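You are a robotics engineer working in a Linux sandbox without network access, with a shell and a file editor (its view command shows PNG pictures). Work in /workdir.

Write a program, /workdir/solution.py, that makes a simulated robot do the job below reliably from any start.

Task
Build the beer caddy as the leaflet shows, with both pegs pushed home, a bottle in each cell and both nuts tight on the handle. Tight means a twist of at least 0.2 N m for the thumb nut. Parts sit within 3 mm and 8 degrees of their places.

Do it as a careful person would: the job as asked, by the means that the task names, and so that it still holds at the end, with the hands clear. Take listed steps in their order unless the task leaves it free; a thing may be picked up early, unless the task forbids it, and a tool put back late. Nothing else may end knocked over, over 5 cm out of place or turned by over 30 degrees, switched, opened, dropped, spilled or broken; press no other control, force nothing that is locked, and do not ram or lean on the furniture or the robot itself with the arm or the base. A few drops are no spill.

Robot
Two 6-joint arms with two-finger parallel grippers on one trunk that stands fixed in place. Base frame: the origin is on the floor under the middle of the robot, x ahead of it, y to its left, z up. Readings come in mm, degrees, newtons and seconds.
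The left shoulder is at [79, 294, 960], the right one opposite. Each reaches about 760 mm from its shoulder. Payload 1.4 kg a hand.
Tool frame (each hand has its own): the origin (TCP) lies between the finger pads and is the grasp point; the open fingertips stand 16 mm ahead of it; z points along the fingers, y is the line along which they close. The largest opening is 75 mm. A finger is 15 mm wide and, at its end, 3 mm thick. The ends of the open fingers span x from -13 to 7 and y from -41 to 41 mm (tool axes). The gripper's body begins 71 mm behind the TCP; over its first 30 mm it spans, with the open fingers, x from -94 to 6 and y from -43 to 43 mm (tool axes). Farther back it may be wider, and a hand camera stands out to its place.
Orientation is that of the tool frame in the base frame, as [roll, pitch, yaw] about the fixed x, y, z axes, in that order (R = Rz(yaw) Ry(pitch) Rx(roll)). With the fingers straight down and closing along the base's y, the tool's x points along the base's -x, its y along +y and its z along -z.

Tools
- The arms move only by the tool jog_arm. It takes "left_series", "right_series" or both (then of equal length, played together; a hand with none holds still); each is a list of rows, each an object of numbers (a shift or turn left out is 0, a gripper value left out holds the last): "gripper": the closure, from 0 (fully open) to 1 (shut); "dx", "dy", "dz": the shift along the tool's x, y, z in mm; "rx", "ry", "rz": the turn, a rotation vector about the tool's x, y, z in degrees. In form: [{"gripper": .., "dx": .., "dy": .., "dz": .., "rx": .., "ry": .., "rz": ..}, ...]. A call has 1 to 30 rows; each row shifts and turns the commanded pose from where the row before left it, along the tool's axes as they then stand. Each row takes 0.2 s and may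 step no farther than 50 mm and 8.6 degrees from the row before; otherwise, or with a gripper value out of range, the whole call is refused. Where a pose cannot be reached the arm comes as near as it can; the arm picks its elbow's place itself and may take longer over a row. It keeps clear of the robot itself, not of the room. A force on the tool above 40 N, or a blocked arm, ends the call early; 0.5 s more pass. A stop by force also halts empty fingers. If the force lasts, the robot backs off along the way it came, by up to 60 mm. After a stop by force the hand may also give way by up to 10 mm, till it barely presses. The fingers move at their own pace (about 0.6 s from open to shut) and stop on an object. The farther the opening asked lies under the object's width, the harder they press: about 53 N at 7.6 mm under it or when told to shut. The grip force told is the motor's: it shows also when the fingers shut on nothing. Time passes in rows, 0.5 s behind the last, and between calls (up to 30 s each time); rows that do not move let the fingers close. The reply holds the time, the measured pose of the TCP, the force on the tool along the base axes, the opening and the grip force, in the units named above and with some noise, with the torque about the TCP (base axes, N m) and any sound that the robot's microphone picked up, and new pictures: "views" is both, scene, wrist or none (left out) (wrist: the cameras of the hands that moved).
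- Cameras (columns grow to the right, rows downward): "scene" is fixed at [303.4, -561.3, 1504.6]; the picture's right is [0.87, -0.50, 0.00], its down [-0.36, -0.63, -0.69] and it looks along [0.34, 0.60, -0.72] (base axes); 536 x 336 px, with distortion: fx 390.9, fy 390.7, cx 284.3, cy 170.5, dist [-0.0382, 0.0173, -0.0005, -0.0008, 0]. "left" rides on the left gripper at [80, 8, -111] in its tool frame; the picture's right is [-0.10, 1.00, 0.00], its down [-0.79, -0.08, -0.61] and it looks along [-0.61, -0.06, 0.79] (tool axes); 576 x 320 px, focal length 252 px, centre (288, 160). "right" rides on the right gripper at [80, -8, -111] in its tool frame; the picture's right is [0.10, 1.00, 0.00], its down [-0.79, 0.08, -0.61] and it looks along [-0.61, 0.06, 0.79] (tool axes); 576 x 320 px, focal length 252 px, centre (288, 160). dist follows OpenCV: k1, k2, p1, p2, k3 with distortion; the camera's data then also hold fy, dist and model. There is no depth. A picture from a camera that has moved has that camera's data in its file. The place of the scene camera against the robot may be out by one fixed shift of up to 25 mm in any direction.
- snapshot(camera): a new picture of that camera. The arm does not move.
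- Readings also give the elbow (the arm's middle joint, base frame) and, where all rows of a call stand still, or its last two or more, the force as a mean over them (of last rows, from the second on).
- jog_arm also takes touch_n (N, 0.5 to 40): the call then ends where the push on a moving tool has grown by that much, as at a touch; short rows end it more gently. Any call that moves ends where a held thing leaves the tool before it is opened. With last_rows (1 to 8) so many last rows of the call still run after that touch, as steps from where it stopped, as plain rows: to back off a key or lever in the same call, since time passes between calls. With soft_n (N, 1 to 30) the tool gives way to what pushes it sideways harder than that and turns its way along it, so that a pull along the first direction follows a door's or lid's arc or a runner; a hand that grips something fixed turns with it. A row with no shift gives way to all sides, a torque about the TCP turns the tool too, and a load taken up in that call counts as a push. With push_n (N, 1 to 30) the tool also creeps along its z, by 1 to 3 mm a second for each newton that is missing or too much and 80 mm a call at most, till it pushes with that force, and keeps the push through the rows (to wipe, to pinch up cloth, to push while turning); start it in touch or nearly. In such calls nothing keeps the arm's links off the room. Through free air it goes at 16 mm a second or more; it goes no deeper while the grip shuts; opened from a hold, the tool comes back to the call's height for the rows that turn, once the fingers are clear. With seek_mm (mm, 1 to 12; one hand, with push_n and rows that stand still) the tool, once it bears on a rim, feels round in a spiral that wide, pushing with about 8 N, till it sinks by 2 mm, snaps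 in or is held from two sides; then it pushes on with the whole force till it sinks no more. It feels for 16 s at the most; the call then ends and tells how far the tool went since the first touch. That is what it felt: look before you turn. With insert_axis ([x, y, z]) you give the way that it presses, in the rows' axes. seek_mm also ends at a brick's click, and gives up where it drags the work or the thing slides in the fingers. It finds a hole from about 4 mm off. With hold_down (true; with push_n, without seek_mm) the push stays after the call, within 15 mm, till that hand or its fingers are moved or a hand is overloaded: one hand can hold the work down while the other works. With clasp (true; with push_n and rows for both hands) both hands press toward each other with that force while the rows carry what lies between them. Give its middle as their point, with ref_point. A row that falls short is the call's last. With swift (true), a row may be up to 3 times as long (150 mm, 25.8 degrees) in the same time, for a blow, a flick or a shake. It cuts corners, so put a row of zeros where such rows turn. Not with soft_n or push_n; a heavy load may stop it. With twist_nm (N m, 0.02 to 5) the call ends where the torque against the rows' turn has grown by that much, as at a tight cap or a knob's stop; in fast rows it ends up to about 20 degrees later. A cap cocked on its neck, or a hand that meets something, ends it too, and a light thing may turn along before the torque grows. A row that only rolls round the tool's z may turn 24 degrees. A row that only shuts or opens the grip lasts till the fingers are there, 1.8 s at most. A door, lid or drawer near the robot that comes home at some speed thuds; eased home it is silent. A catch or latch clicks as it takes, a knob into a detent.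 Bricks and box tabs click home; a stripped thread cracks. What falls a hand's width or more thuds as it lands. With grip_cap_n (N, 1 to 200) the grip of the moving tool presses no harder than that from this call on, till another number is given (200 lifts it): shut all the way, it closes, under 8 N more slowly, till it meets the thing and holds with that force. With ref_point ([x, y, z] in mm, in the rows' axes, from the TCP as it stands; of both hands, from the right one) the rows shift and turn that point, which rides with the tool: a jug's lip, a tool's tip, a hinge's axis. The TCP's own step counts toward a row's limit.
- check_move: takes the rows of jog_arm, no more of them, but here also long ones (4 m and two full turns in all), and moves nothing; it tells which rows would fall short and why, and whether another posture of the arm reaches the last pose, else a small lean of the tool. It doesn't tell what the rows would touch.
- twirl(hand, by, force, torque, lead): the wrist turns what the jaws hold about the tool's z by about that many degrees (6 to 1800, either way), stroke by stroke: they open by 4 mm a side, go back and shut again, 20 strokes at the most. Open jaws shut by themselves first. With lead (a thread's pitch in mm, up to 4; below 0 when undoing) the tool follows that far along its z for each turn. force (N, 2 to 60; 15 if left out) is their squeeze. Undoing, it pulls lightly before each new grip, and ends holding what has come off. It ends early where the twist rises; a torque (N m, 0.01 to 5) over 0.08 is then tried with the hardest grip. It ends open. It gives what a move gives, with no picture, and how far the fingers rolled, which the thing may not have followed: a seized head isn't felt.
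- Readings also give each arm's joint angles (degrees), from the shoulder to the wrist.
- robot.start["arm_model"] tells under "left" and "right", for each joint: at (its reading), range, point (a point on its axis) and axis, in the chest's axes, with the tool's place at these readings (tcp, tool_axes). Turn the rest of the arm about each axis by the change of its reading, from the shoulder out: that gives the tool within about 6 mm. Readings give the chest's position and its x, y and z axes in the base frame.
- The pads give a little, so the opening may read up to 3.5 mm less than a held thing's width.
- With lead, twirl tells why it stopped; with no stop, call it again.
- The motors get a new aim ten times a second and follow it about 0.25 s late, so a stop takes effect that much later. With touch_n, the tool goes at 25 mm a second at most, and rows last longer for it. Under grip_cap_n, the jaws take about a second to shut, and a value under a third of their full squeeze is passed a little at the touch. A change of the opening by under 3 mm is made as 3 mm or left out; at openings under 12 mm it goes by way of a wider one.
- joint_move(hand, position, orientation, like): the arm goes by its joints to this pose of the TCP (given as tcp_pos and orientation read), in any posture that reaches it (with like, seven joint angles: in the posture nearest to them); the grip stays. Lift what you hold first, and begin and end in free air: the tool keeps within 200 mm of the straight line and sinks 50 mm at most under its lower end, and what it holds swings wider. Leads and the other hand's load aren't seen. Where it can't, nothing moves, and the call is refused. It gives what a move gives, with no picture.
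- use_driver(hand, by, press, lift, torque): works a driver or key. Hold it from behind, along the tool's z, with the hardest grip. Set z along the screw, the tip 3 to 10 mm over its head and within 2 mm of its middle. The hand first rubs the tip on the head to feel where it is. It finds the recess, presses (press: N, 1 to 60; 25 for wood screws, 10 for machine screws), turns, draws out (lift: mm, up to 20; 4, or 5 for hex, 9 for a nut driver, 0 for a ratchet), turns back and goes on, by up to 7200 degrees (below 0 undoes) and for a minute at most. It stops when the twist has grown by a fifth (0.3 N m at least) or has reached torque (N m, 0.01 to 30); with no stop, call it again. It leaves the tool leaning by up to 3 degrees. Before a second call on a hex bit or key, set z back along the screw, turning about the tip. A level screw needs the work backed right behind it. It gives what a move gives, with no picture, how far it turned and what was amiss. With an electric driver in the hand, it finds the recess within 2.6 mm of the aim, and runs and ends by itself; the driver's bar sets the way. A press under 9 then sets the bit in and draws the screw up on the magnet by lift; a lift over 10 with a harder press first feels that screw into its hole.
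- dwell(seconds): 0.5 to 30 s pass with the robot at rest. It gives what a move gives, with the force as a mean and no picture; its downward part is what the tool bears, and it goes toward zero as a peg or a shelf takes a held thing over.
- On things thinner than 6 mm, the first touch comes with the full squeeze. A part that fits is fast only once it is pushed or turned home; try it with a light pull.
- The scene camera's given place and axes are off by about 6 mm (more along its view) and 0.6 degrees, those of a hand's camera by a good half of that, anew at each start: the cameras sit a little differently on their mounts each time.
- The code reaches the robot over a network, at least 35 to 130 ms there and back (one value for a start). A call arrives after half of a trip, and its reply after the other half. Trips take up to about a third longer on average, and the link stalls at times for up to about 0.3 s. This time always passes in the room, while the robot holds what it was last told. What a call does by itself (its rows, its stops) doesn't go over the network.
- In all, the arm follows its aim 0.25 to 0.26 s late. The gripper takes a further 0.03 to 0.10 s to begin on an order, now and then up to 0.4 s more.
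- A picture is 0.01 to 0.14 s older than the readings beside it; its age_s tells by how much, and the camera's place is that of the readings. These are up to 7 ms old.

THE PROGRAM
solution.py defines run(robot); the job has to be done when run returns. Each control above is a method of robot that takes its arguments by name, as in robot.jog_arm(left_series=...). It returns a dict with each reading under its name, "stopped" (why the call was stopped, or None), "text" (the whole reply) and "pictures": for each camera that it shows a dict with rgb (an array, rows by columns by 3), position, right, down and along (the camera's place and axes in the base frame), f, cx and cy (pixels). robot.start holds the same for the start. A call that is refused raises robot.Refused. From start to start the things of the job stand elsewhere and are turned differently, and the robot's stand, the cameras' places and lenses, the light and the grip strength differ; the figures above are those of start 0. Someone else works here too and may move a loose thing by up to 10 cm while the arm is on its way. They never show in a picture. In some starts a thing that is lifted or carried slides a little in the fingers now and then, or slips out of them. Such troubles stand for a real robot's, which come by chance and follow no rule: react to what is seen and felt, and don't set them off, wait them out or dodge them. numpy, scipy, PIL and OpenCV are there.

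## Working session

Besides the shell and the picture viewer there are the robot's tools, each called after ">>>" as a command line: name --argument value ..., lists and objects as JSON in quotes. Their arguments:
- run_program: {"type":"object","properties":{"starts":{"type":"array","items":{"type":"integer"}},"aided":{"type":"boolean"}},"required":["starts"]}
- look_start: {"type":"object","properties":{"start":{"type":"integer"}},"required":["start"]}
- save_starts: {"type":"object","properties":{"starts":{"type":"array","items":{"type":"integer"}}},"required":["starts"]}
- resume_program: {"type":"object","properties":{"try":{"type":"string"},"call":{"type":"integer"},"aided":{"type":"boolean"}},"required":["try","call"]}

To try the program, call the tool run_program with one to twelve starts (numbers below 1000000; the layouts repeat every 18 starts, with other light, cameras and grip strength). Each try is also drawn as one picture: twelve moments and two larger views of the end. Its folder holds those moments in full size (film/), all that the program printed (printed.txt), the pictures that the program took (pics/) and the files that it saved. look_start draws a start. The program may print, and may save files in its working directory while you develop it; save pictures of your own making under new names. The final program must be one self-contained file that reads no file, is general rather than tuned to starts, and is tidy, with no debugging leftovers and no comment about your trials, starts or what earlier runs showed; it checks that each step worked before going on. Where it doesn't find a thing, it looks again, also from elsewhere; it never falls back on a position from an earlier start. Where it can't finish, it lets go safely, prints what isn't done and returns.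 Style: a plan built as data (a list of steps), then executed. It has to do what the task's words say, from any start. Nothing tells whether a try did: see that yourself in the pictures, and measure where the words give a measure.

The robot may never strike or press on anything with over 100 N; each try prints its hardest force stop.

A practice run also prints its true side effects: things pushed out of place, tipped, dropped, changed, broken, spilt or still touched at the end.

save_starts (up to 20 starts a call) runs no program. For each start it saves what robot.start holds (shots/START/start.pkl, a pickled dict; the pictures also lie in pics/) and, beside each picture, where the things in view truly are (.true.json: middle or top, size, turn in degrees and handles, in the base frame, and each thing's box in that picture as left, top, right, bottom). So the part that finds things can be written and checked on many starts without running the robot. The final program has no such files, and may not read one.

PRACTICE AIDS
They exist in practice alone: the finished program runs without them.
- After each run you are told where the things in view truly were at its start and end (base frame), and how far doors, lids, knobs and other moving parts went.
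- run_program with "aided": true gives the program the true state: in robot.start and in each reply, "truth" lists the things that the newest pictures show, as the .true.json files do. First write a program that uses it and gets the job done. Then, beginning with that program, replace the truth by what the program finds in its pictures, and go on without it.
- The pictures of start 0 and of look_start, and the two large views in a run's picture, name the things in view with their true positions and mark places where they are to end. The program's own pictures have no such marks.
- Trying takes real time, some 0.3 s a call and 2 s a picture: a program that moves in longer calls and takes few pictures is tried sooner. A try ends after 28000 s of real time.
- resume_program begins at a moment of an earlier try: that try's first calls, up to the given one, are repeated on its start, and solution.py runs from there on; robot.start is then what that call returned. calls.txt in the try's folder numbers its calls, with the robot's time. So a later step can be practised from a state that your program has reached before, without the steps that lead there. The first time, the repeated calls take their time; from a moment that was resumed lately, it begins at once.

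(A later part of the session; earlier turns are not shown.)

```bash
cd /workdir; cat src/p2_shapes.py src/p3_sight.py
```

```text
# ---------------------------------------------------------------- shapes of the things

# Materials, with how warm (log red/blue) and how green (log green/red) each one looks.
GREY, PALE, BROWN, GREEN, BRASS, STEEL, GLASS, HOLE, ROBOT, UNKNOWN = range(10)
HUES = np.array([[0, 0], [0.7, -0.2], [1.0, -0.5], [-0.3, 0.6], [1.4, -0.3],
                 [0, 0], [0.2, -0.1], [0.7, -0.2], [0, 0], [0, 0]], float)

Solid = namedtuple("Solid", "corners normals offsets material")


def solid(corners, material):
    corners = np.asarray(corners, float)
    planes = ConvexHull(corners).equations
    planes = planes[np.unique(np.round(planes, 3) + 0.0, axis=0, return_index=True)[1]]
    return Solid(corners, planes[:, :3], -planes[:, 3], material)


def lift(outline, axis, level):
    """Points in space for an outline that is drawn across the given axis."""
    return np.insert(np.asarray(outline, float), axis, level, axis=1)


def ring(radius, count=12, centre=(0, 0)):
    angles = np.arange(count) * 2 * np.pi / count
    return np.array(centre) + radius * np.c_[np.cos(angles), np.sin(angles)]


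def rectangle(a0, a1, b0, b1):
    return [(a0, b0), (a1, b0), (a1, b1), (a0, b1)]


class Shape:
    """A thing as convex solids, with the straight edges and round outlines a camera may see."""

    def __init__(self, spacing=5.0):
        self.spacing = spacing
        self.solids, self.lines, self.rounds = [], [], []

    def outline(self, points):
        self.lines += list(zip(points, np.roll(points, -1, axis=0)))

    def prism(self, outline, axis, low, high, material, edges=True):
        bottom, top = lift(outline, axis, low), lift(outline, axis, high)
        self.solids.append(solid(np.vstack([bottom, top]), material))
        if edges:
            self.outline(bottom)
            self.outline(top)
            self.lines += list(zip(bottom, top))
        return self

    def box(self, x, y, z, material, edges=True):
        return self.prism(rectangle(*x, *y), 2, *z, material, edges)

    def hole(self, outline, axis, level):
        """The dark mouth of a hole or slot in a face."""
        self.prism(outline, axis, level - 0.03, level + 0.03, HOLE, edges=False)
        self.outline(lift(outline, axis, level))
        return self

    def turned(self, profile, axis, material, rims=()):
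        """A round piece from (level, radius) pairs; rims are the indices of its sharp circles."""
        for (z0, r0), (z1, r1) in zip(profile, profile[1:]):
            ends = [lift(ring(r0), axis, z0), lift(ring(r1), axis, z1)]
            self.solids.append(solid(np.vstack(ends), material))
            self.rounds.append((axis, z0, r0, z1, r1))
        for level, radius in (profile[i] for i in rims):
            self.outline(lift(ring(radius * 1.005, 20), axis, level))
        return self

    def inside(self, points):
        hit = np.zeros(points.shape[:-1], bool)
        for piece in self.solids:
            hit |= (points @ piece.normals.T <= piece.offsets).all(-1)
        return hit

    def finish(self):
        """Spreads points along the edges, leaving out seams between the solids."""
        self.corners = np.vstack([piece.corners for piece in self.solids])
        points, tangents, labels = [np.zeros((0, 3))], [np.zeros((0, 3))], [np.zeros(0, int)]
        for label, (a, b) in enumerate(self.lines):
            count = max(1, round(norm(b - a) / self.spacing))
            points.append(a + np.outer((np.arange(count) + 0.5) / count, b - a))
            tangents.append(np.tile(unit(b - a), (count, 1)))
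            labels.append(np.full(count, label))
        points, tangents, labels = np.vstack(points), np.vstack(tangents), np.concatenate(labels)
        across = unit(np.cross(tangents, [0.31, 0.53, 0.79]))
        around = ring(0.4, 16) @ np.stack([across, np.cross(tangents, across)], axis=1)
        filled = self.inside(points[:, None] + around).sum(1)
        mouths = np.zeros(len(points), bool)
        for piece in self.solids:
            if piece.material == HOLE:
                mouths |= (points @ piece.normals.T <= piece.offsets + 0.1).all(1)
        keep = mouths | ((filled != 8) & (filled < 15))
        self.points, self.tangents, self.labels = points[keep], tangents[keep], labels[keep]
        return self

    def edge_points(self, eye):
        """Edge points, their directions and their edges' numbers, as seen from a point."""
        points, tangents, labels = [self.points], [self.tangents], [self.labels]
        for number, (axis, z0, r0, z1, r1) in enumerate(self.rounds):
            seen, slope = np.delete(eye, axis), (r1 - r0) / (z1 - z0)
            cosine = (r0 + slope * (eye[axis] - z0)) / max(norm(seen), 1e-6)
            if abs(cosine) >= 1:
                continue
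            count = max(1, round((z1 - z0) / self.spacing))
            for way in (0, 1):
                angle = np.arctan2(seen[1], seen[0]) + (2 * way - 1) * np.arccos(cosine)
                out = np.array([[np.cos(angle), np.sin(angle)]])
                a, b = lift(r0 * out, axis, z0)[0], lift(r1 * out, axis, z1)[0]
                points.append(a + np.outer((np.arange(count) + 0.5) / count, b - a))
                tangents.append(np.tile(unit(b - a), (count, 1)))
                labels.append(np.full(count, len(self.lines) + 2 * number + way))
        return np.vstack(points), np.vstack(tangents), np.concatenate(labels)


def span(size, middle=0.0):
    return middle - size / 2, middle + size / 2


def floor_shape():
    shape = Shape().box(span(184), span(160), (0, 24), PALE)
    for end in (-1, 1):
        shape.hole(rectangle(*span(12.8, 66 * end), *span(80.8)), 2, 24)
        shape.hole(ring(4.25, 12, (0, 14)), 0, 92 * end)
    return shape.hole(rectangle(*span(6.8), *span(120.4)), 2, 24)


def board_shape():
    shape = Shape().box(span(12), span(80), (0, 20), PALE).box((-6, 1), span(156), (20, 104), PALE)
    for across in ((-78, -69.2), (-60, 60), (69.2, 78)):
        shape.box((1, 6), across, (20, 104), PALE)
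    shape.prism([(-52, 104), (52, 104), (15, 205), (-15, 205)], 0, -6, 6, PALE)
    return shape.turned([(205, 3), (237, 3)], 2, STEEL)


def divider_shape(whole, cut):
    shape = Shape().box(span(119), span(6), whole, BROWN)
    return shape.box((-59.5, -3.5), span(6), cut, BROWN).box((3.5, 59.5), span(6), cut, BROWN)


def handle_shape():
    shape = Shape().box(span(168), span(26), (0, 16), BROWN)
    return shape.hole(ring(3.7, 12, (-66, 0)), 2, 16).hole(ring(3.7, 12, (66, 0)), 2, 16)


def bottle_shape():
    shape = Shape().turned([(0, 27), (40, 27)], 2, GLASS, [1]).turned([(40, 27), (80, 27)], 2, UNKNOWN, [1])
    shape.turned([(80, 27), (100, 27), (120, 19.3), (140, 11.7), (158, 11.7)], 2, GLASS)
    return shape.turned([(158, 15), (168, 15)], 2, BRASS, [0, 1])


FINGER_TIP = np.array([(5.5, .1, 15.7), (5.5, 2.9, 15.7), (-5.4, .1, 15.7), (-5.4, 2, 15.7), (-17.3, .1, 2.6)])


def finger_shape(way):
    """A finger, with its pad in the plane y = 0; way tells on which side of it the finger lies."""
    shape, mirror = Shape(4), np.array([1, way, 1])
    tip = FINGER_TIP * mirror
    knee = np.array([(6.1, 7.4, -11.7), (6.1, 1.6, -11.7), (-29.1, .6, -11.7), (-29.1, 5, -11.7)]) * mirror
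    root = np.array([(7.4, 22.7, -52), (7.4, 4, -52), (-46.4, 1.8, -31), (-71, 4, -52), (-71, 20, -52)]) * mirror
    shape.solids += [solid(np.vstack([tip, knee]), ROBOT), solid(np.vstack([knee, root]), ROBOT)]
    shape.lines += [(tip[1], knee[0]), (knee[0], root[0]), (tip[0], tip[1]), (tip[0], tip[2]),
                    (tip[2], tip[4]), (tip[4], knee[2]), (knee[2], root[2])]
    return shape.box((-92, 7.5), sorted((4 * way, 24 * way)), (-70, -52), ROBOT, edges=False)


def hand_shape(side):
    shape = Shape().box((-94, 7), span(90), (-101, -70), ROBOT, edges=False)
    shape.box((-20, 7), sorted((0, 45 * side)), (-76, -62), ROBOT, edges=False)
    return shape.box((-74, -14), span(60), (-195, -101), ROBOT, edges=False)


def camera_shape(side):
    shape = Shape().box((74, 104), span(30, 8 * side), (-136, -106), ROBOT, edges=False)
    return shape.box((-14, 74), span(14, 4 * side), (-128, -112), ROBOT, edges=False)


SHAPES = {name: shape.finish() for name, shape in {
    "floor": floor_shape(),
    "end board": board_shape(),
    "peg": Shape(3).box((-30, -8.5), span(18), span(18), BROWN).turned(
        [(-8.5, 3.9), (26, 3.9), (30, 2.4)], 0, BROWN, [2]),
    "slat": Shape().box(span(129), span(8), (0, 72), GREEN),
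    "notched divider": divider_shape((0, 40), (40, 72)),
    "forked divider": divider_shape((32, 64), (0, 32)),
    "bottle": bottle_shape(),
    "handle": handle_shape(),
    "nut": Shape(3).turned([(0, 12.5), (14, 12.5)], 2, BRASS, [0, 1]).hole(ring(3.5), 2, 14),
    "board rack": Shape().box(span(104), span(100), (0, 23.6), PALE),
    "slat rack": Shape().box(span(124), span(146), (0, 13.8), PALE),
    "divider stand": Shape().box(span(133.5), span(27.5), (0, 13.8), PALE),
    "finger +": finger_shape(1), "finger -": finger_shape(-1),
    "left hand": hand_shape(1), "right hand": hand_shape(-1),
    "left camera": camera_shape(1), "right camera": camera_shape(-1),
    "link": Shape().box(span(270), span(64), span(64), ROBOT, edges=False),
}.items()}


# ---------------------------------------------------------------- matching edges in a picture

class View:
    """A hand camera's picture with its lens data."""

    def __init__(self, picture):
        self.rgb = np.asarray(picture["rgb"])
        self.light = cv2.GaussianBlur((self.rgb.astype(np.float32) / 255) ** 2.2, (0, 0), 0.5)
        self.f = float(picture["f"])
        self.centre = np.array([picture["cx"] - 0.5, picture["cy"] - 0.5])
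        self.size = np.array(self.rgb.shape[1::-1])

    def project(self, points):
        return self.centre + self.f * points[..., :2] / np.maximum(points[..., 2:], 1.0)

    def rays(self, pixels):
        plane = (np.asarray(pixels, float) - self.centre) / self.f
        return np.concatenate([plane, np.ones(plane.shape[:-1] + (1,))], axis=-1)

    def holds(self, pixels, border=3):
        return ((pixels >= border) & (pixels <= self.size - 1 - border)).all(-1)


Hits = namedtuple("Hits", "depth owner material normal offset")


def cast(view, camera, bodies, pixels):
    """What the rays through these pixels meet first among the (shape, pose) bodies."""
    rays = view.rays(pixels)
    count = len(rays)
    fall = rays @ camera[2, :3]
    depth = np.where(fall < -0.05, (BENCH_Z - 3 - camera[2, 3]) / np.minimum(fall, -0.05), 1e5)
    owner, material = np.full(count, -1), np.where(depth < 700, GREY, UNKNOWN)
    normal, offset = np.zeros((count, 3)), np.zeros(count)
    to_camera = inv(camera)
    for number, (shape, pose) in enumerate(bodies):
        pose = to_camera @ pose
        near = within(view, apply(pose, shape.corners), pixels, np.arange(count))
        for piece in shape.solids if len(near) else ():
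            some = within(view, apply(pose, piece.corners), pixels, near)
            if not len(some):
                continue
            normals = piece.normals @ pose[:3, :3].T
            offsets = piece.offsets + normals @ pose[:3, 3]
            rate = rays[some] @ normals.T
            cross = offsets / np.where(np.abs(rate) < 1e-9, 1e-9, rate)
            entries = np.where(rate < 0, cross, -1e9)
            face = entries.argmax(1)
            entry = entries[np.arange(len(some)), face]
            met = (entry < np.where(rate >= 0, cross, 1e9).min(1)) & (entry > 5) & (entry < depth[some])
            some, face = some[met], face[met]
            depth[some], owner[some], material[some] = entry[met], number, piece.material
            normal[some], offset[some] = normals[face], offsets[face]
    return Hits(depth, owner, material, normal, offset)


def within(view, corners, pixels, chosen):
    """Those of the chosen pixels that fall into the box round some corners' images."""
    if corners[:, 2].max() < 5:
        return chosen[:0]
    if corners[:, 2].min() < 5:
        return chosen
    image = view.project(corners)
    low, high, some = image.min(0), image.max(0), pixels[chosen]
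    return chosen[(some[:, 0] >= low[0]) & (some[:, 0] <= high[0]) & (some[:, 1] >= low[1]) & (some[:, 1] <= high[1])]


class Edges:
    """The points on the bodies' edges that a view should show, and the edges found near them."""

    STEP = 0.5

    def __init__(self, view, camera, bodies, wanted):
        self.view = view
        parts = [(np.zeros((0, 3)), np.zeros((0, 3)), np.zeros(0, int), np.zeros(0, int))]
        for number in wanted:
            shape, pose = bodies[number]
            pose = inv(camera) @ pose
            points, tangents, labels = shape.edge_points(inv(pose)[:3, 3])
            parts.append((apply(pose, points), tangents @ pose[:3, :3].T, labels, np.full(len(labels), number)))
        points, tangents, self.label, self.body = (np.concatenate(column) for column in zip(*parts))
        self.pixel = view.project(points)
        along = view.project(points + tangents) - self.pixel
        self.across = unit(along)[:, ::-1] * [1, -1]
        self.depth, self.point = points[:, 2], apply(camera, points)
        pull = np.c_[self.across, -(self.across * points[:, :2]).sum(1) / np.maximum(self.depth, 1)]
        self.pull = pull @ camera[:3, :3].T * (view.f / np.maximum(self.depth, 1))[:, None]
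        spacing = np.array([shape.spacing for shape, _ in bodies])[self.body]
        self.length = np.minimum(np.linalg.norm(along, axis=1) * spacing, 6.0)
        self.keep((self.depth > 30) & view.holds(self.pixel) & (self.length > 0.7))
        self.sort_out(camera, bodies)

    def keep(self, chosen):
        for name, value in vars(self).items():
            if isinstance(value, np.ndarray):
                setattr(self, name, value[chosen])

    def sort_out(self, camera, bodies):
        """Drops hidden points, and notes which materials meet at the others."""
        steps = np.array([-3.0, -0.9, 0.0, 0.9, 3.0])
        pixels = self.pixel[:, None] + steps[:, None] * self.across[:, None]
        hits = cast(self.view, camera, bodies, pixels.reshape(-1, 2))
        depth, owner, material, normal, offset = (
            column.reshape(len(pixels), 5, *column.shape[1:]) for column in hits)

        def alike(a, b):
            facing = (normal[:, a] * normal[:, b]).sum(1)
            level = (facing > 0.999) & (np.abs(offset[:, a] - offset[:, b]) < 1)
            curved = (facing > 0.8) & (facing <= 0.999) & (owner[:, a] == owner[:, b])
            return (material[:, a] == material[:, b]) & (level | curved | (owner[:, [a, b]] < 0).all(1))

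        foreign = (owner != self.body[:, None]) & (depth < self.depth[:, None] - 8)
        shown = (depth[:, 2] > self.depth - 1.5) & ~foreign.any(1) & ~alike(1, 3)
        shown &= (owner[:, [1, 3]] == self.body[:, None]).any(1)
        self.sides = material[:, [1, 3]]
        self.outer = self.sides[:, 0] != self.sides[:, 1]
        crowded = ~(alike(0, 1) & alike(3, 4))
        contrast = (material[:, 0] != material[:, 1]) | (material[:, 3] != material[:, 4])
        shown &= self.outer | ~contrast
        self.weight = self.length / 5 * np.where(self.outer, 1.0, 0.5) * np.where(crowded, 0.4, 1.0)
        self.keep(shown)

    def measure(self, reach):
        """Finds the colour steps across each point, as far out as reach (pixels)."""
        steps = np.arange(-reach - 3, reach + 3.01, self.STEP)
        along = self.across[:, ::-1] * [-1, 1]
        line = self.pixel[:, None] + steps[:, None] * self.across[:, None]
        colour = sum(cv2.remap(self.view.light, (line + t * along[:, None]).astype(np.float32), None,
                               cv2.INTER_LINEAR, borderMode=cv2.BORDER_REPLICATE)
                     for t in (-1.8, -0.6, 0.6, 1.8)) / 4
        slope = np.linalg.norm(colour[:, 2:] - colour[:, :-2], axis=2)[:, 4:-4]
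        before, middle, after = slope[:, :-2], slope[:, 1:-1], slope[:, 2:]
        peak = (middle > before) & (middle >= after)
        fine = 0.5 * (before - after) / np.minimum(before - 2 * middle + after, -1e-9)
        self.place = steps[6:-6] + self.STEP * np.clip(fine, -0.5, 0.5)
        logs = np.log(colour + 0.006) / 2.2
        change = logs[:, 10:-2] - logs[:, 2:-10]
        hue = np.stack([change[..., 0] - change[..., 2], change[..., 1] - change[..., 0]], axis=2)
        due = HUES[self.sides[:, 1]] - HUES[self.sides[:, 0]]
        size = (due ** 2).sum(1)
        share = (hue * due[:, None]).sum(2) / np.maximum(size, 0.01)[:, None]
        known = ((size > 0.15) & (self.sides != UNKNOWN).all(1) & (self.sides != HOLE).all(1))[:, None]
        darker = (np.isin(self.sides, (HOLE, ROBOT, GLASS)).astype(float) @ [1, -1])[:, None] * change.mean(2)
        fits = np.where(known, np.clip(np.maximum(share / 0.25, darker / 0.6), 0.05, 1), np.where(darker < 0, 0.15, 1))
        strength = middle / (colour[:, 6:-6].mean(2) + 0.025) / 2.2
        self.merit = peak * fits * strength ** 2 / (strength ** 2 + 0.07 ** 2)
        self.merit *= (middle / np.maximum(cv2.dilate(middle, np.ones((1, 11))), 1e-9)) ** 0.35
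        self.merit *= self.view.holds(line[:, 6:-6], 1)

    def nearest(self, chosen, expected, width):
        """For the chosen points: the likeliest step near the expected place, and its worth."""
        worth = self.merit[chosen] * np.exp(-0.5 * ((self.place[chosen] - expected[:, None]) / width) ** 2)
        best = (np.arange(len(worth)), worth.argmax(1))
        return self.place[chosen][best], worth[best]

    def field(self, chosen, width):
        """The best step's worth for each place across the chosen points."""
        merit = self.merit[chosen]
        field = merit.copy()
        for k in range(1, min(int(5 * width) + 1, merit.shape[1])):
            fade = np.exp(-0.5 * (k * self.STEP / width) ** 2)
            field[:, k:] = np.maximum(field[:, k:], fade * merit[:, :-k])
            field[:, :-k] = np.maximum(field[:, :-k], fade * merit[:, k:])
        return np.pad(field, ((0, 0), (1, 1))).astype(np.float32)

    def search(self, chosen, start, effect, random):
        """The best-fitting error, in standard deviations; effect gives its pixels per point."""
        if len(chosen) > 350:
            some = random.choice(len(chosen), 350, replace=False)
            chosen, start, effect = chosen[some], start[some], effect[some]
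        _, sizes, ways = np.linalg.svd(effect / np.sqrt(len(chosen)), full_matrices=False)
        ways, sizes = ways[sizes > 0.3], sizes[sizes > 0.3]
        if not len(sizes) or sizes[0] < 0.8:
            return np.zeros(effect.shape[1])
        moves = (ways @ effect.T / self.STEP).astype(np.float32)
        weight = self.weight[chosen].astype(np.float32)
        scale = min(weight.sum(), 40.0) / weight.sum()
        tries = random.normal(size=(4000, len(sizes))) * random.uniform(0.4, 1.6, (4000, 1))
        widths = [w for w in (6.0, 4.0, 2.8, 2.0, 1.4, 1.0, 0.8) if w <= max(0.5 * sizes[0], 1.4)]
        for width in widths:
            field = self.field(chosen, width)
            middle = (start / self.STEP + field.shape[1] / 2).astype(np.float32)
            for _ in range(2):
                index = np.clip(tries.astype(np.float32) @ moves + middle, 0, field.shape[1] - 1).astype(int)
                score = scale * (field[np.arange(len(chosen)), index] @ weight) - 0.25 * (tries ** 2).sum(1)
                best = tries[np.argsort(-score)[:30]]
                jitter = np.minimum(0.6 * width / sizes, 0.6) * random.uniform(0.1, 1, (900, 1))
                tries = np.vstack([best, np.repeat(best, 30, 0) + jitter * random.normal(size=(900, len(sizes)))])
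        return best[0] @ ways

    def settle(self, chosen, start, effect, error, widths=(1.6, 1.2, 0.9, 0.7, 0.7)):
        """Refines an error by least squares; also gives each point's weight."""
        _, line = np.unique(self.body[chosen] * 1000 + self.label[chosen], return_inverse=True)
        for width in widths:
            found, worth = self.nearest(chosen, start + effect @ error, width)
            weight = self.weight[chosen] * worth
            weight = weight / (0.12 + 0.03 * np.bincount(line, weight)[line])
            weighted = effect.T * weight
            error = np.linalg.solve(np.eye(len(error)) + weighted @ effect, weighted @ (found - start))
        return error, weight

    def agreement(self, chosen, expected):
        """The share of the chosen points' outline that the picture shows where it is expected."""
        weight = self.weight[chosen] * np.where(self.outer[chosen], 1.0, 0.3)
        return float(self.nearest(chosen, expected, 0.9)[1] @ weight / max(weight.sum(), 1e-6))
```

```bash
cd /workdir; cat src/p4_world.py src/p5_finding.py
```

```text
# ---------------------------------------------------------------- what is known, and how well

FLEX = np.array([1.3, 1.3, 1.3, 0.25, 0.25, 0.25])
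EXACT = np.zeros(6)


def spread(x, y=None, z=0.1, tilt=0.1, yaw=0.1):
    return np.array([x, x if y is None else y, z, tilt, tilt, yaw])


def carried(jacobian, lever):
    """The errors of a frame's origin, taken to a point that is fixed to the frame."""
    return np.vstack([jacobian[:3] + np.radians(np.cross(jacobian[3:].T, lever)).T, jacobian[3:]])


def camera_mount(hand):
    place = np.array([80.0, 8.0 * side_of(hand), -111.5])
    along = unit([0, 0, -7.9] - place)
    right = unit(np.cross(along, UP))
    return frame(place, np.c_[right, np.cross(along, right), along])


class Thing:
    """A body or frame; its pose is kept relative to its parent (a thing, a hand's name or None)."""

    def __init__(self, kind, pose, parent, slot):
        self.kind, self.pose, self.parent, self.slot = kind, pose, parent, slot
        self.shape = SHAPES.get(kind)
        self.misses = 0
        self.seat = None


class World:
    """A Kalman filter over the arms' hidden errors and the poses of all things."""

    def __init__(self):
        self.cov = np.zeros((0, 0))
        self.random = np.random.default_rng(1)
        self.frames, self.things = [], []
        self.bench = None
        self.joints, self.opening, self.offsets, self.offset_slot = {}, {}, {}, {}
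        self.flex, self.tool, self.camera, self.fingers = {}, {}, {}, {}
        for hand in HANDS:
            self.offsets[hand], self.offset_slot[hand] = np.zeros(6), self.grow([1.2, 1.5, 1.5, 2, 2, 2])
            self.flex[hand] = self.frame("flex", frame(), hand, FLEX)
            self.tool[hand] = self.frame("tool", frame(), self.flex[hand], spread(2.5, z=2.5, tilt=1.5, yaw=1.5))
            self.camera[hand] = self.frame("camera", camera_mount(hand), self.tool[hand],
                                           spread(2.8, z=3.2, tilt=0.35, yaw=0.35))
            self.fingers[hand] = [self.frame(kind, frame(), self.tool[hand], spread(0.1, 0.25))
                                  for kind in ("finger +", "finger -")]

    def grow(self, deviations):
        self.cov = np.pad(self.cov, (0, 6))
        self.cov[-6:, -6:] = np.diag(np.square(deviations))
        return slice(len(self.cov) - 6, len(self.cov))

    def frame(self, kind, pose, parent, deviations):
        self.frames.append(Thing(kind, pose, parent, self.grow(deviations)))
        return self.frames[-1]

    def add(self, kind, pose, deviations, parent=None):
        self.things.append(self.frame(kind, pose, parent, deviations))
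        return self.things[-1]

    def all(self, kind):
        return [thing for thing in self.things if thing.kind == kind]

    def held(self, hand):
        return next((thing for thing in self.things if thing.parent is self.tool[hand]), None)

    def snapshot(self):
        return (self.cov.copy(), dict(self.offsets), list(self.things), [(f, f.pose) for f in self.frames])

    def restore(self, snapshot):
        cov, offsets, things, frames = snapshot
        self.cov, self.offsets, self.things = cov.copy(), dict(offsets), list(things)
        self.frames = [thing for thing, _ in frames]
        for thing, pose in frames:
            thing.pose = pose

    def pose(self, thing):
        if thing is None:
            return frame()
        if thing in HANDS:
            return tool_at(thing, self.joints[thing] + self.offsets[thing])
        return self.pose(thing.parent) @ thing.pose

    def locate(self, thing):
        """A thing's pose in the base frame, and how the state's errors shift and turn it."""
        jacobian = np.zeros((6, len(self.cov)))
        if thing is None:
            return frame(), jacobian
        if thing in HANDS:
            tool, places, axes = chain(thing, self.joints[thing] + self.offsets[thing])
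            jacobian[:, self.offset_slot[thing]] = np.c_[np.radians(np.cross(axes, tool[:3, 3] - places)), axes].T
            return tool, jacobian
        parent, jacobian = self.locate(thing.parent)
        jacobian = carried(jacobian, parent[:3, :3] @ thing.pose[:3, 3])
        jacobian[:3, thing.slot.start:thing.slot.start + 3] += parent[:3, :3]
        jacobian[3:, thing.slot.start + 3:thing.slot.stop] += parent[:3, :3]
        return parent @ thing.pose, jacobian

    def relative(self, thing, base):
        """How the state's errors move a thing against another one, along the base frame's axes."""
        (pose, own), (there, common) = self.locate(thing), self.locate(base)
        return own - carried(common, pose[:3, 3] - there[:3, 3])

    def doubt(self, thing, base, point=(0, 0, 0)):
        """Covariance of a thing's point, and of its turn, against another thing."""
        jacobian = carried(self.relative(thing, base), self.pose(thing)[:3, :3] @ point)
        return jacobian @ self.cov @ jacobian.T

    def correct(self, error):
        for hand in HANDS:
            self.offsets[hand] = self.offsets[hand] + error[self.offset_slot[hand]]
        for thing in self.frames:
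            step = error[thing.slot]
            thing.pose = frame(thing.pose[:3, 3] + step[:3], from_rotvec(step[3:]) @ thing.pose[:3, :3])

    def loosen(self, thing, deviations, axes=None):
        """Adds doubt to a thing's pose, along the given axes or else the base frame's."""
        to_parent = self.pose(thing.parent)[:3, :3].T @ (np.eye(3) if axes is None else axes)
        root = np.kron(np.eye(2), to_parent) * deviations
        self.cov[thing.slot, thing.slot] += root @ root.T

    def tie(self, thing, jacobian):
        """Makes a thing's error follow from the state's errors as the jacobian tells."""
        rows = jacobian @ self.cov
        self.cov[thing.slot], self.cov[:, thing.slot] = rows, rows.T
        self.cov[thing.slot, thing.slot] = rows @ jacobian.T

    def attach(self, thing, parent):
        """From now on the thing moves with this parent."""
        jacobian, there = self.relative(thing, parent), self.pose(parent)
        thing.pose, thing.parent = inv(there) @ self.pose(thing), parent
        self.tie(thing, np.kron(np.eye(2), there[:3, :3].T) @ jacobian)

    def put(self, thing, parent, pose, deviations):
        """Forgets what was known of a thing; its doubt is given along the parent's axes."""
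        thing.pose, thing.parent, thing.misses = pose, parent, 0
        self.cov[thing.slot], self.cov[:, thing.slot] = 0, 0
        self.cov[thing.slot, thing.slot] = np.diag(np.square(deviations))

    def read(self, reply):
        """Takes in the arms' readings; the further an arm went, the less is known of its flex."""
        for hand in HANDS:
            turn = Rotation.from_euler("xyz", reply[hand + "_orientation"], degrees=True).as_matrix()
            joints = joints_for(hand, frame(reply[hand + "_tcp_pos"], turn))
            kept = np.exp(-norm(joints - self.joints.get(hand, joints)) / 90)
            self.joints[hand], self.opening[hand] = joints, reply[hand + "_gripper_width"]
            flex = self.flex[hand]
            flex.pose = between(frame(), flex.pose, kept)
            self.cov[flex.slot] *= kept
            self.cov[:, flex.slot] *= kept
            self.cov[flex.slot, flex.slot] += np.diag((1 - kept ** 2) * FLEX ** 2)
            for finger, way in zip(self.fingers[hand], (1, -1)):
                finger.pose = frame((0, way * self.opening[hand] / 2, 0))

    def tool_for(self, hand, joints):
        """Where the tool truly is when the joints read so."""
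        return tool_at(hand, joints + self.offsets[hand]) @ self.flex[hand].pose @ self.tool[hand].pose

    def joints_to(self, hand, tool):
        return joints_for(hand, tool @ inv(self.flex[hand].pose @ self.tool[hand].pose)) - self.offsets[hand]

    def bodies(self, viewer, joints=None):
        """All that a hand's camera may see, as things and as (shape, pose) bodies."""
        tools = {hand: self.pose(self.tool[hand]) for hand in HANDS}
        things = self.things + self.fingers["left"] + self.fingers["right"]
        bodies = [(thing.shape, self.pose(thing)) for thing in things]
        bodies += [(SHAPES[hand + " hand"], tools[hand]) for hand in HANDS]
        hand = other(viewer)
        bodies.append((SHAPES[hand + " camera"], tools[hand]))
        _, places, axes = chain(hand, self.joints[hand] + self.offsets[hand])
        for start, end in zip(places[1:4], places[2:5]):
            along = unit(end - start)
            axes_of_link = np.c_[along, axes[1], np.cross(along, axes[1])]
            bodies.append((SHAPES["link"], frame(end - 105 * along, axes_of_link)))
        return things, bodies

    def fit(self, hand, view, group, least=0.45):
        """Matches a group of things to a view and learns from those that agree with it.

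        Gives, for each thing in view, the agreement and the amount of outline that it rests on."""
        relative = np.vstack([self.relative(thing, self.camera[hand]) for thing in group])
        values, ways = np.linalg.eigh(relative @ self.cov @ relative.T)
        ways, sizes = ways[:, values > 1e-5], np.sqrt(values[values > 1e-5])
        gain, root = self.cov @ relative.T @ (ways / sizes), (ways * sizes).reshape(len(group), 6, -1)
        before, error = self.snapshot(), np.zeros(len(sizes))
        for turn in range(3):
            things, bodies = self.bodies(hand)
            numbers = [things.index(thing) for thing in group]
            edges = Edges(view, self.pose(self.camera[hand]), bodies, numbers)
            if edges.weight.sum() < 2:
                self.restore(before)
                return {}
            effect = np.zeros((len(edges.body), len(sizes)))
            for number, block in zip(numbers, root):
                own = edges.body == number
                lever = edges.point[own] - bodies[number][1][:3, 3]
                effect[own] = np.c_[edges.pull[own], np.radians(np.cross(lever, edges.pull[own]))] @ block
            chosen, start = np.arange(len(effect)), -effect @ error
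            reach = np.clip(3 * np.percentile(np.linalg.norm(effect, axis=1), 85), 4, 45)
            edges.measure(int(reach if turn == 0 else min(reach, 7)))
            if turn == 0:
                error = edges.search(chosen, start, effect, self.random)
            error, _ = edges.settle(chosen, start, effect, error)
            expected = start + effect @ error
            self.restore(before)
            if np.percentile(np.abs(expected), 90) < 1.5 or turn == 2:
                break
            self.correct(gain @ error)
        scores, trusted = {}, np.zeros(len(effect), bool)
        for thing, number in zip(group, numbers):
            own = edges.body == number
            if edges.weight[own].sum() >= 2:
                scores[thing] = edges.agreement(own, expected[own]), float(edges.weight[own].sum())
                trusted |= own & (scores[thing][0] >= least)
        if trusted.any():
            effect = effect[trusted]
            error, weight = edges.settle(chosen[trusted], start[trusted], effect, error, (0.9, 0.7))
            left = np.linalg.inv(np.eye(len(error)) + (effect.T * weight) @ effect)
            self.correct(gain @ error)
            self.cov -= gain @ (np.eye(len(error)) - left) @ gain.T
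            self.cov = (self.cov + self.cov.T) / 2
        return scores


# ---------------------------------------------------------------- finding and following things

# What is looked for: its colour, how many there are, the turns to try, and its members as
# (kind, x, y, z, yaw). The parts that stand in racks are looked for together with their racks.
Sought = namedtuple("Sought", "material count yaws members")
SOUGHT = [
    Sought(GREEN, 1, range(-9, 10, 3), [
        ("slat rack", 0, 0, 0, 0), ("slat", -52, 0, 4, -90), ("slat", 0, 0, 4, -90),
        ("forked divider", 52, 0, 4, -90), ("board rack", 183, 20, 0, 0),
        ("end board", 183, -12, 4, 90), ("end board", 183, 52, 4, -90)]),
    Sought(PALE, 1, range(0, 180, 9), [("floor", 0, 0, 0, 0)]),
    Sought(BROWN, 1, range(-15, 16, 5), [("divider stand", 0, 0, 0, 0), ("notched divider", 0, 0, 4, 0)]),
    Sought(BRASS, 4, [0], [("bottle", 0, 0, 0, 0)]),
    Sought(BROWN, 1, range(0, 180, 6), [("handle", 0, 0, 0, 0)]),
    Sought(BROWN, 2, range(0, 360, 15), [("peg", 0, 0, 9, 0)]),
    Sought(BRASS, 2, [0], [("nut", 0, 0, 0, 0)]),
]
RACKS = ("slat rack", "board rack", "divider stand")
WORKTOP = np.array([(-112.0, -660.0), (385.0, 225.0)])  # corners, from the slat rack's middle
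ON_BENCH = spread(1, z=0.04, tilt=0.03, yaw=0.7)


def soft(values, width):
    return 0.5 + 0.5 * np.tanh(values / (2 * width))


def colour_maps(view, free):
    """For each material, how well each pixel's colour suits it, judged against the grey bench."""
    logs = np.log(cv2.GaussianBlur(view.rgb.astype(np.float32), (0, 0), 0.8) + 8)
    hues = np.stack([logs[..., 0] - logs[..., 2], logs[..., 1] - logs[..., 0]], axis=2)
    grey = free & (np.abs(hues[..., 0] - 0.07) < 0.2) & (np.abs(hues[..., 1] + 0.03) < 0.1)
    warm, green = np.moveaxis(hues - (np.median(hues[grey], axis=0) if grey.any() else 0), 2, 0)
    red, wood = -green - 0.39 * warm, soft(warm - 0.2, 0.04)
    glare = soft(logs[..., :2].min(2) - 5.42, 0.03) * soft(warm - 0.02, 0.02)
    greens = cv2.morphologyEx(soft(green - 0.09, 0.02), cv2.MORPH_CLOSE, np.ones((7, 7)))
    return {GREEN: greens,
            PALE: np.maximum(glare, wood * soft(0.03 - red, 0.012) * soft(0.75 - warm, 0.05)),
            BROWN: soft(warm - 0.36, 0.06) * soft(red + 0.003, 0.012),
            BRASS: np.maximum(glare, wood * soft(-0.04 - red, 0.015))}


def template(sought, random):
    """Points inside the pieces of the sought colour, and a fence of points round them."""
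    pieces = [apply(flat(*place), piece.corners) for kind, *place in sought.members
              for piece in SHAPES[kind].solids if piece.material == sought.material]
    inside = np.vstack([random.dirichlet(np.full(len(corners), 1.5 / len(corners)), 48 // len(pieces)) @ corners
                        for corners in pieces])
    corners = np.vstack(pieces)
    swollen = (corners[:, None, :2] + ring(6.0, 8)).reshape(-1, 2)
    hull = swollen[ConvexHull(swollen).vertices]
    hull = np.vstack([hull, hull[:1]])
    run = np.r_[0, np.cumsum(np.linalg.norm(np.diff(hull, axis=0), axis=1))]
    fence = np.c_[tuple(np.interp(np.arange(24) * run[-1] / 24, run, column) for column in hull.T)]
    return np.vstack([inside, lift(fence, 2, corners[:, 2].min()), lift(fence, 2, corners[:, 2].max())])


def colour_guesses(world, view, camera, sought, colour, hits):
    """Poses on the bench at which the sought thing's colour fills its outline, with scores, best first."""
    points = template(sought, world.random)
    inside = points[:-48]
    middle = inside[np.linalg.norm(inside - inside.mean(0), axis=1).argmin()]
    known = (hits.owner >= 0) & (hits.material == sought.material)
    rows, columns = np.nonzero((colour > 0.6) & ~known)
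    rays = view.rays(np.c_[columns, rows]) @ camera[:3, :3].T
    rays = rays[rays[:, 2] < -0.1]
    places = camera[:2, 3] + rays[:, :2] * (BENCH_Z + middle[2] - camera[2, 3]) / rays[:, 2:]
    low, high = ((170, -480), (870, 520)) if world.bench is None else world.bench[:2, 3] + WORKTOP
    places = np.unique(np.round(places[((places > low) & (places < high)).all(1)] / 3) * 3, axis=0)
    places = world.random.permutation(places)[:30000 // max(len(sought.yaws), 10)]
    to_camera = inv(camera).astype(np.float32)

    def score(places, yaw):
        local = (points - [*middle[:2], 0]) @ (to_camera[:3, :3] @ rot("z", yaw)).T
        seen = (apply(to_camera, lift(places, 2, BENCH_Z))[:, None] + local).astype(np.float32)
        pixels = view.project(seen)
        column, row = np.moveaxis(np.clip(np.rint(pixels), 0, view.size - 1).astype(int), 2, 0)
        hidden = ~view.holds(pixels, 0) | known[row, column]
        hidden |= (hits.owner[row, column] >= 0) & (hits.depth[row, column] < seen[..., 2])
        values = colour[row, column]
        filled = np.where(hidden, 0.3, values)[:, :-48].mean(1)
        fence = np.where(hidden, 0.2, values)[:, -48:].reshape(len(places), 2, 24).min(1).mean(1)
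        return filled - 1.5 * fence

    if not len(places):
        return
    scores = np.array([score(places, yaw) for yaw in sought.yaws])
    while scores.max() > 0.4:
        turn, best = np.unravel_index(scores.argmax(), scores.shape)
        near = places[best] + world.random.normal(size=(150, 2)) * 3
        yaws = [sought.yaws[turn] + step for step in ((-6, -3, 0, 3, 6) if len(sought.yaws) > 1 else (0,))]
        fine = np.array([score(near, yaw) for yaw in yaws])
        step, nearest = np.unravel_index(fine.argmax(), fine.shape)
        yield flat(*near[nearest], BENCH_Z, yaws[step]) @ frame((-middle[0], -middle[1], 0)), fine.max()
        alike = np.abs(wrap(np.array(sought.yaws) - sought.yaws[turn], 180)) < 40
        scores[np.ix_(alike, np.linalg.norm(places - places[best], axis=1) < 30)] = 0


def try_guess(world, hand, view, sought, pose, colour_score):
    """Keeps a guess if the picture shows the edges of such a thing there."""
    before = world.snapshot()
    (kind, *place), *others = sought.members
    group = [world.add(kind, pose @ flat(*place), EXACT)]
    camera, errors = world.locate(world.camera[hand])
    ray = pose[:3, 3] - camera[:3, 3]
    errors = carried(errors, ray)
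    errors[:3] -= np.outer(ray / ray[2], errors[2])
    errors[3:5] = 0
    world.tie(group[0], errors)
    world.loosen(group[0], ON_BENCH * [6, 6, 1, 1, 1, 0 if len(sought.yaws) == 1 else 7])
    for kind, *place in others:
        doubt = spread(3, z=0.04, tilt=0.03, yaw=0.5) if kind in RACKS else spread(1, tilt=0.4, yaw=0.4)
        group.append(world.add(kind, flat(*place), doubt, group[0]))
    scores = np.array([(0, 0), *world.fit(hand, view, group).values()])
    there = world.pose(group[0])[:2, 3]
    crowded = any(thing.parent is None and thing not in group and norm(thing.pose[:2, 3] - there) < 20
                  for thing in world.things)
    agreement, outline = scores.T
    if (crowded or outline.sum() < 5 or (agreement[outline > 25] < 0.4).any()
            or np.average(agreement, weights=outline) < 0.76 - 0.25 * colour_score):
        world.restore(before)
        return False
    if group[0].kind == "slat rack":
        world.bench = world.pose(group[0])
    return True


def missing(world):
    return [sought for sought in SOUGHT if len(world.all(sought.members[0][0])) < sought.count]


def find_missing(world, hand, view):
    """Looks through a view for all that has not been found yet or has been lost."""
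    hits = None
    for sought in missing(world):
        for _ in range(sought.count):
            camera = world.pose(world.camera[hand])
            if hits is None:
                grid = np.mgrid[1:view.size[1]:3, 1:view.size[0]:3]
                coarse = cast(view, camera, world.bodies(hand)[1], grid[::-1].reshape(2, -1).T.astype(float))
                fine = np.ix_(np.arange(view.size[1]) // 3, np.arange(view.size[0]) // 3)
                hits = Hits(*(column.reshape(grid[0].shape)[fine] for column in coarse[:3]), None, None)
                colours = colour_maps(view, hits.material == GREY)
            guesses = colour_guesses(world, view, camera, sought, colours[sought.material], hits)
            if not any(try_guess(world, hand, view, sought, *guess) for guess in itertools.islice(guesses, 4)):
                break
            hits = None
            if sought not in missing(world):
                break


def is_loose(thing):
    return thing.parent is None and thing.kind not in RACKS and thing.kind != "floor"


def absorb(world, hand, view, watched=()):
    """Learns what a view shows; gives the agreement and the outline seen for each thing in it."""
    if world.held(hand) is None:
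        world.fit(hand, view, world.fingers[hand], 0.6)
    steady = [thing for thing in world.things if thing not in watched and not is_loose(thing)]
    scores = world.fit(hand, view, steady) if steady else {}
    for thing in list(watched) + [thing for thing in world.things if is_loose(thing) and thing not in watched]:
        scores.update(world.fit(hand, view, [thing]))
    for thing, (agreement, outline) in scores.items():
        if agreement > 0.55:
            thing.misses = 0
        elif agreement < 0.35 and outline > 8:
            thing.misses += 1
        if thing.misses >= 2 and is_loose(thing) and any(s.members[0][0] == thing.kind for s in SOUGHT):
            world.things.remove(thing)
    find_missing(world, hand, view)
    world.bench = world.pose(world.all("slat rack")[0]) if world.all("slat rack") else None
    return scores
```

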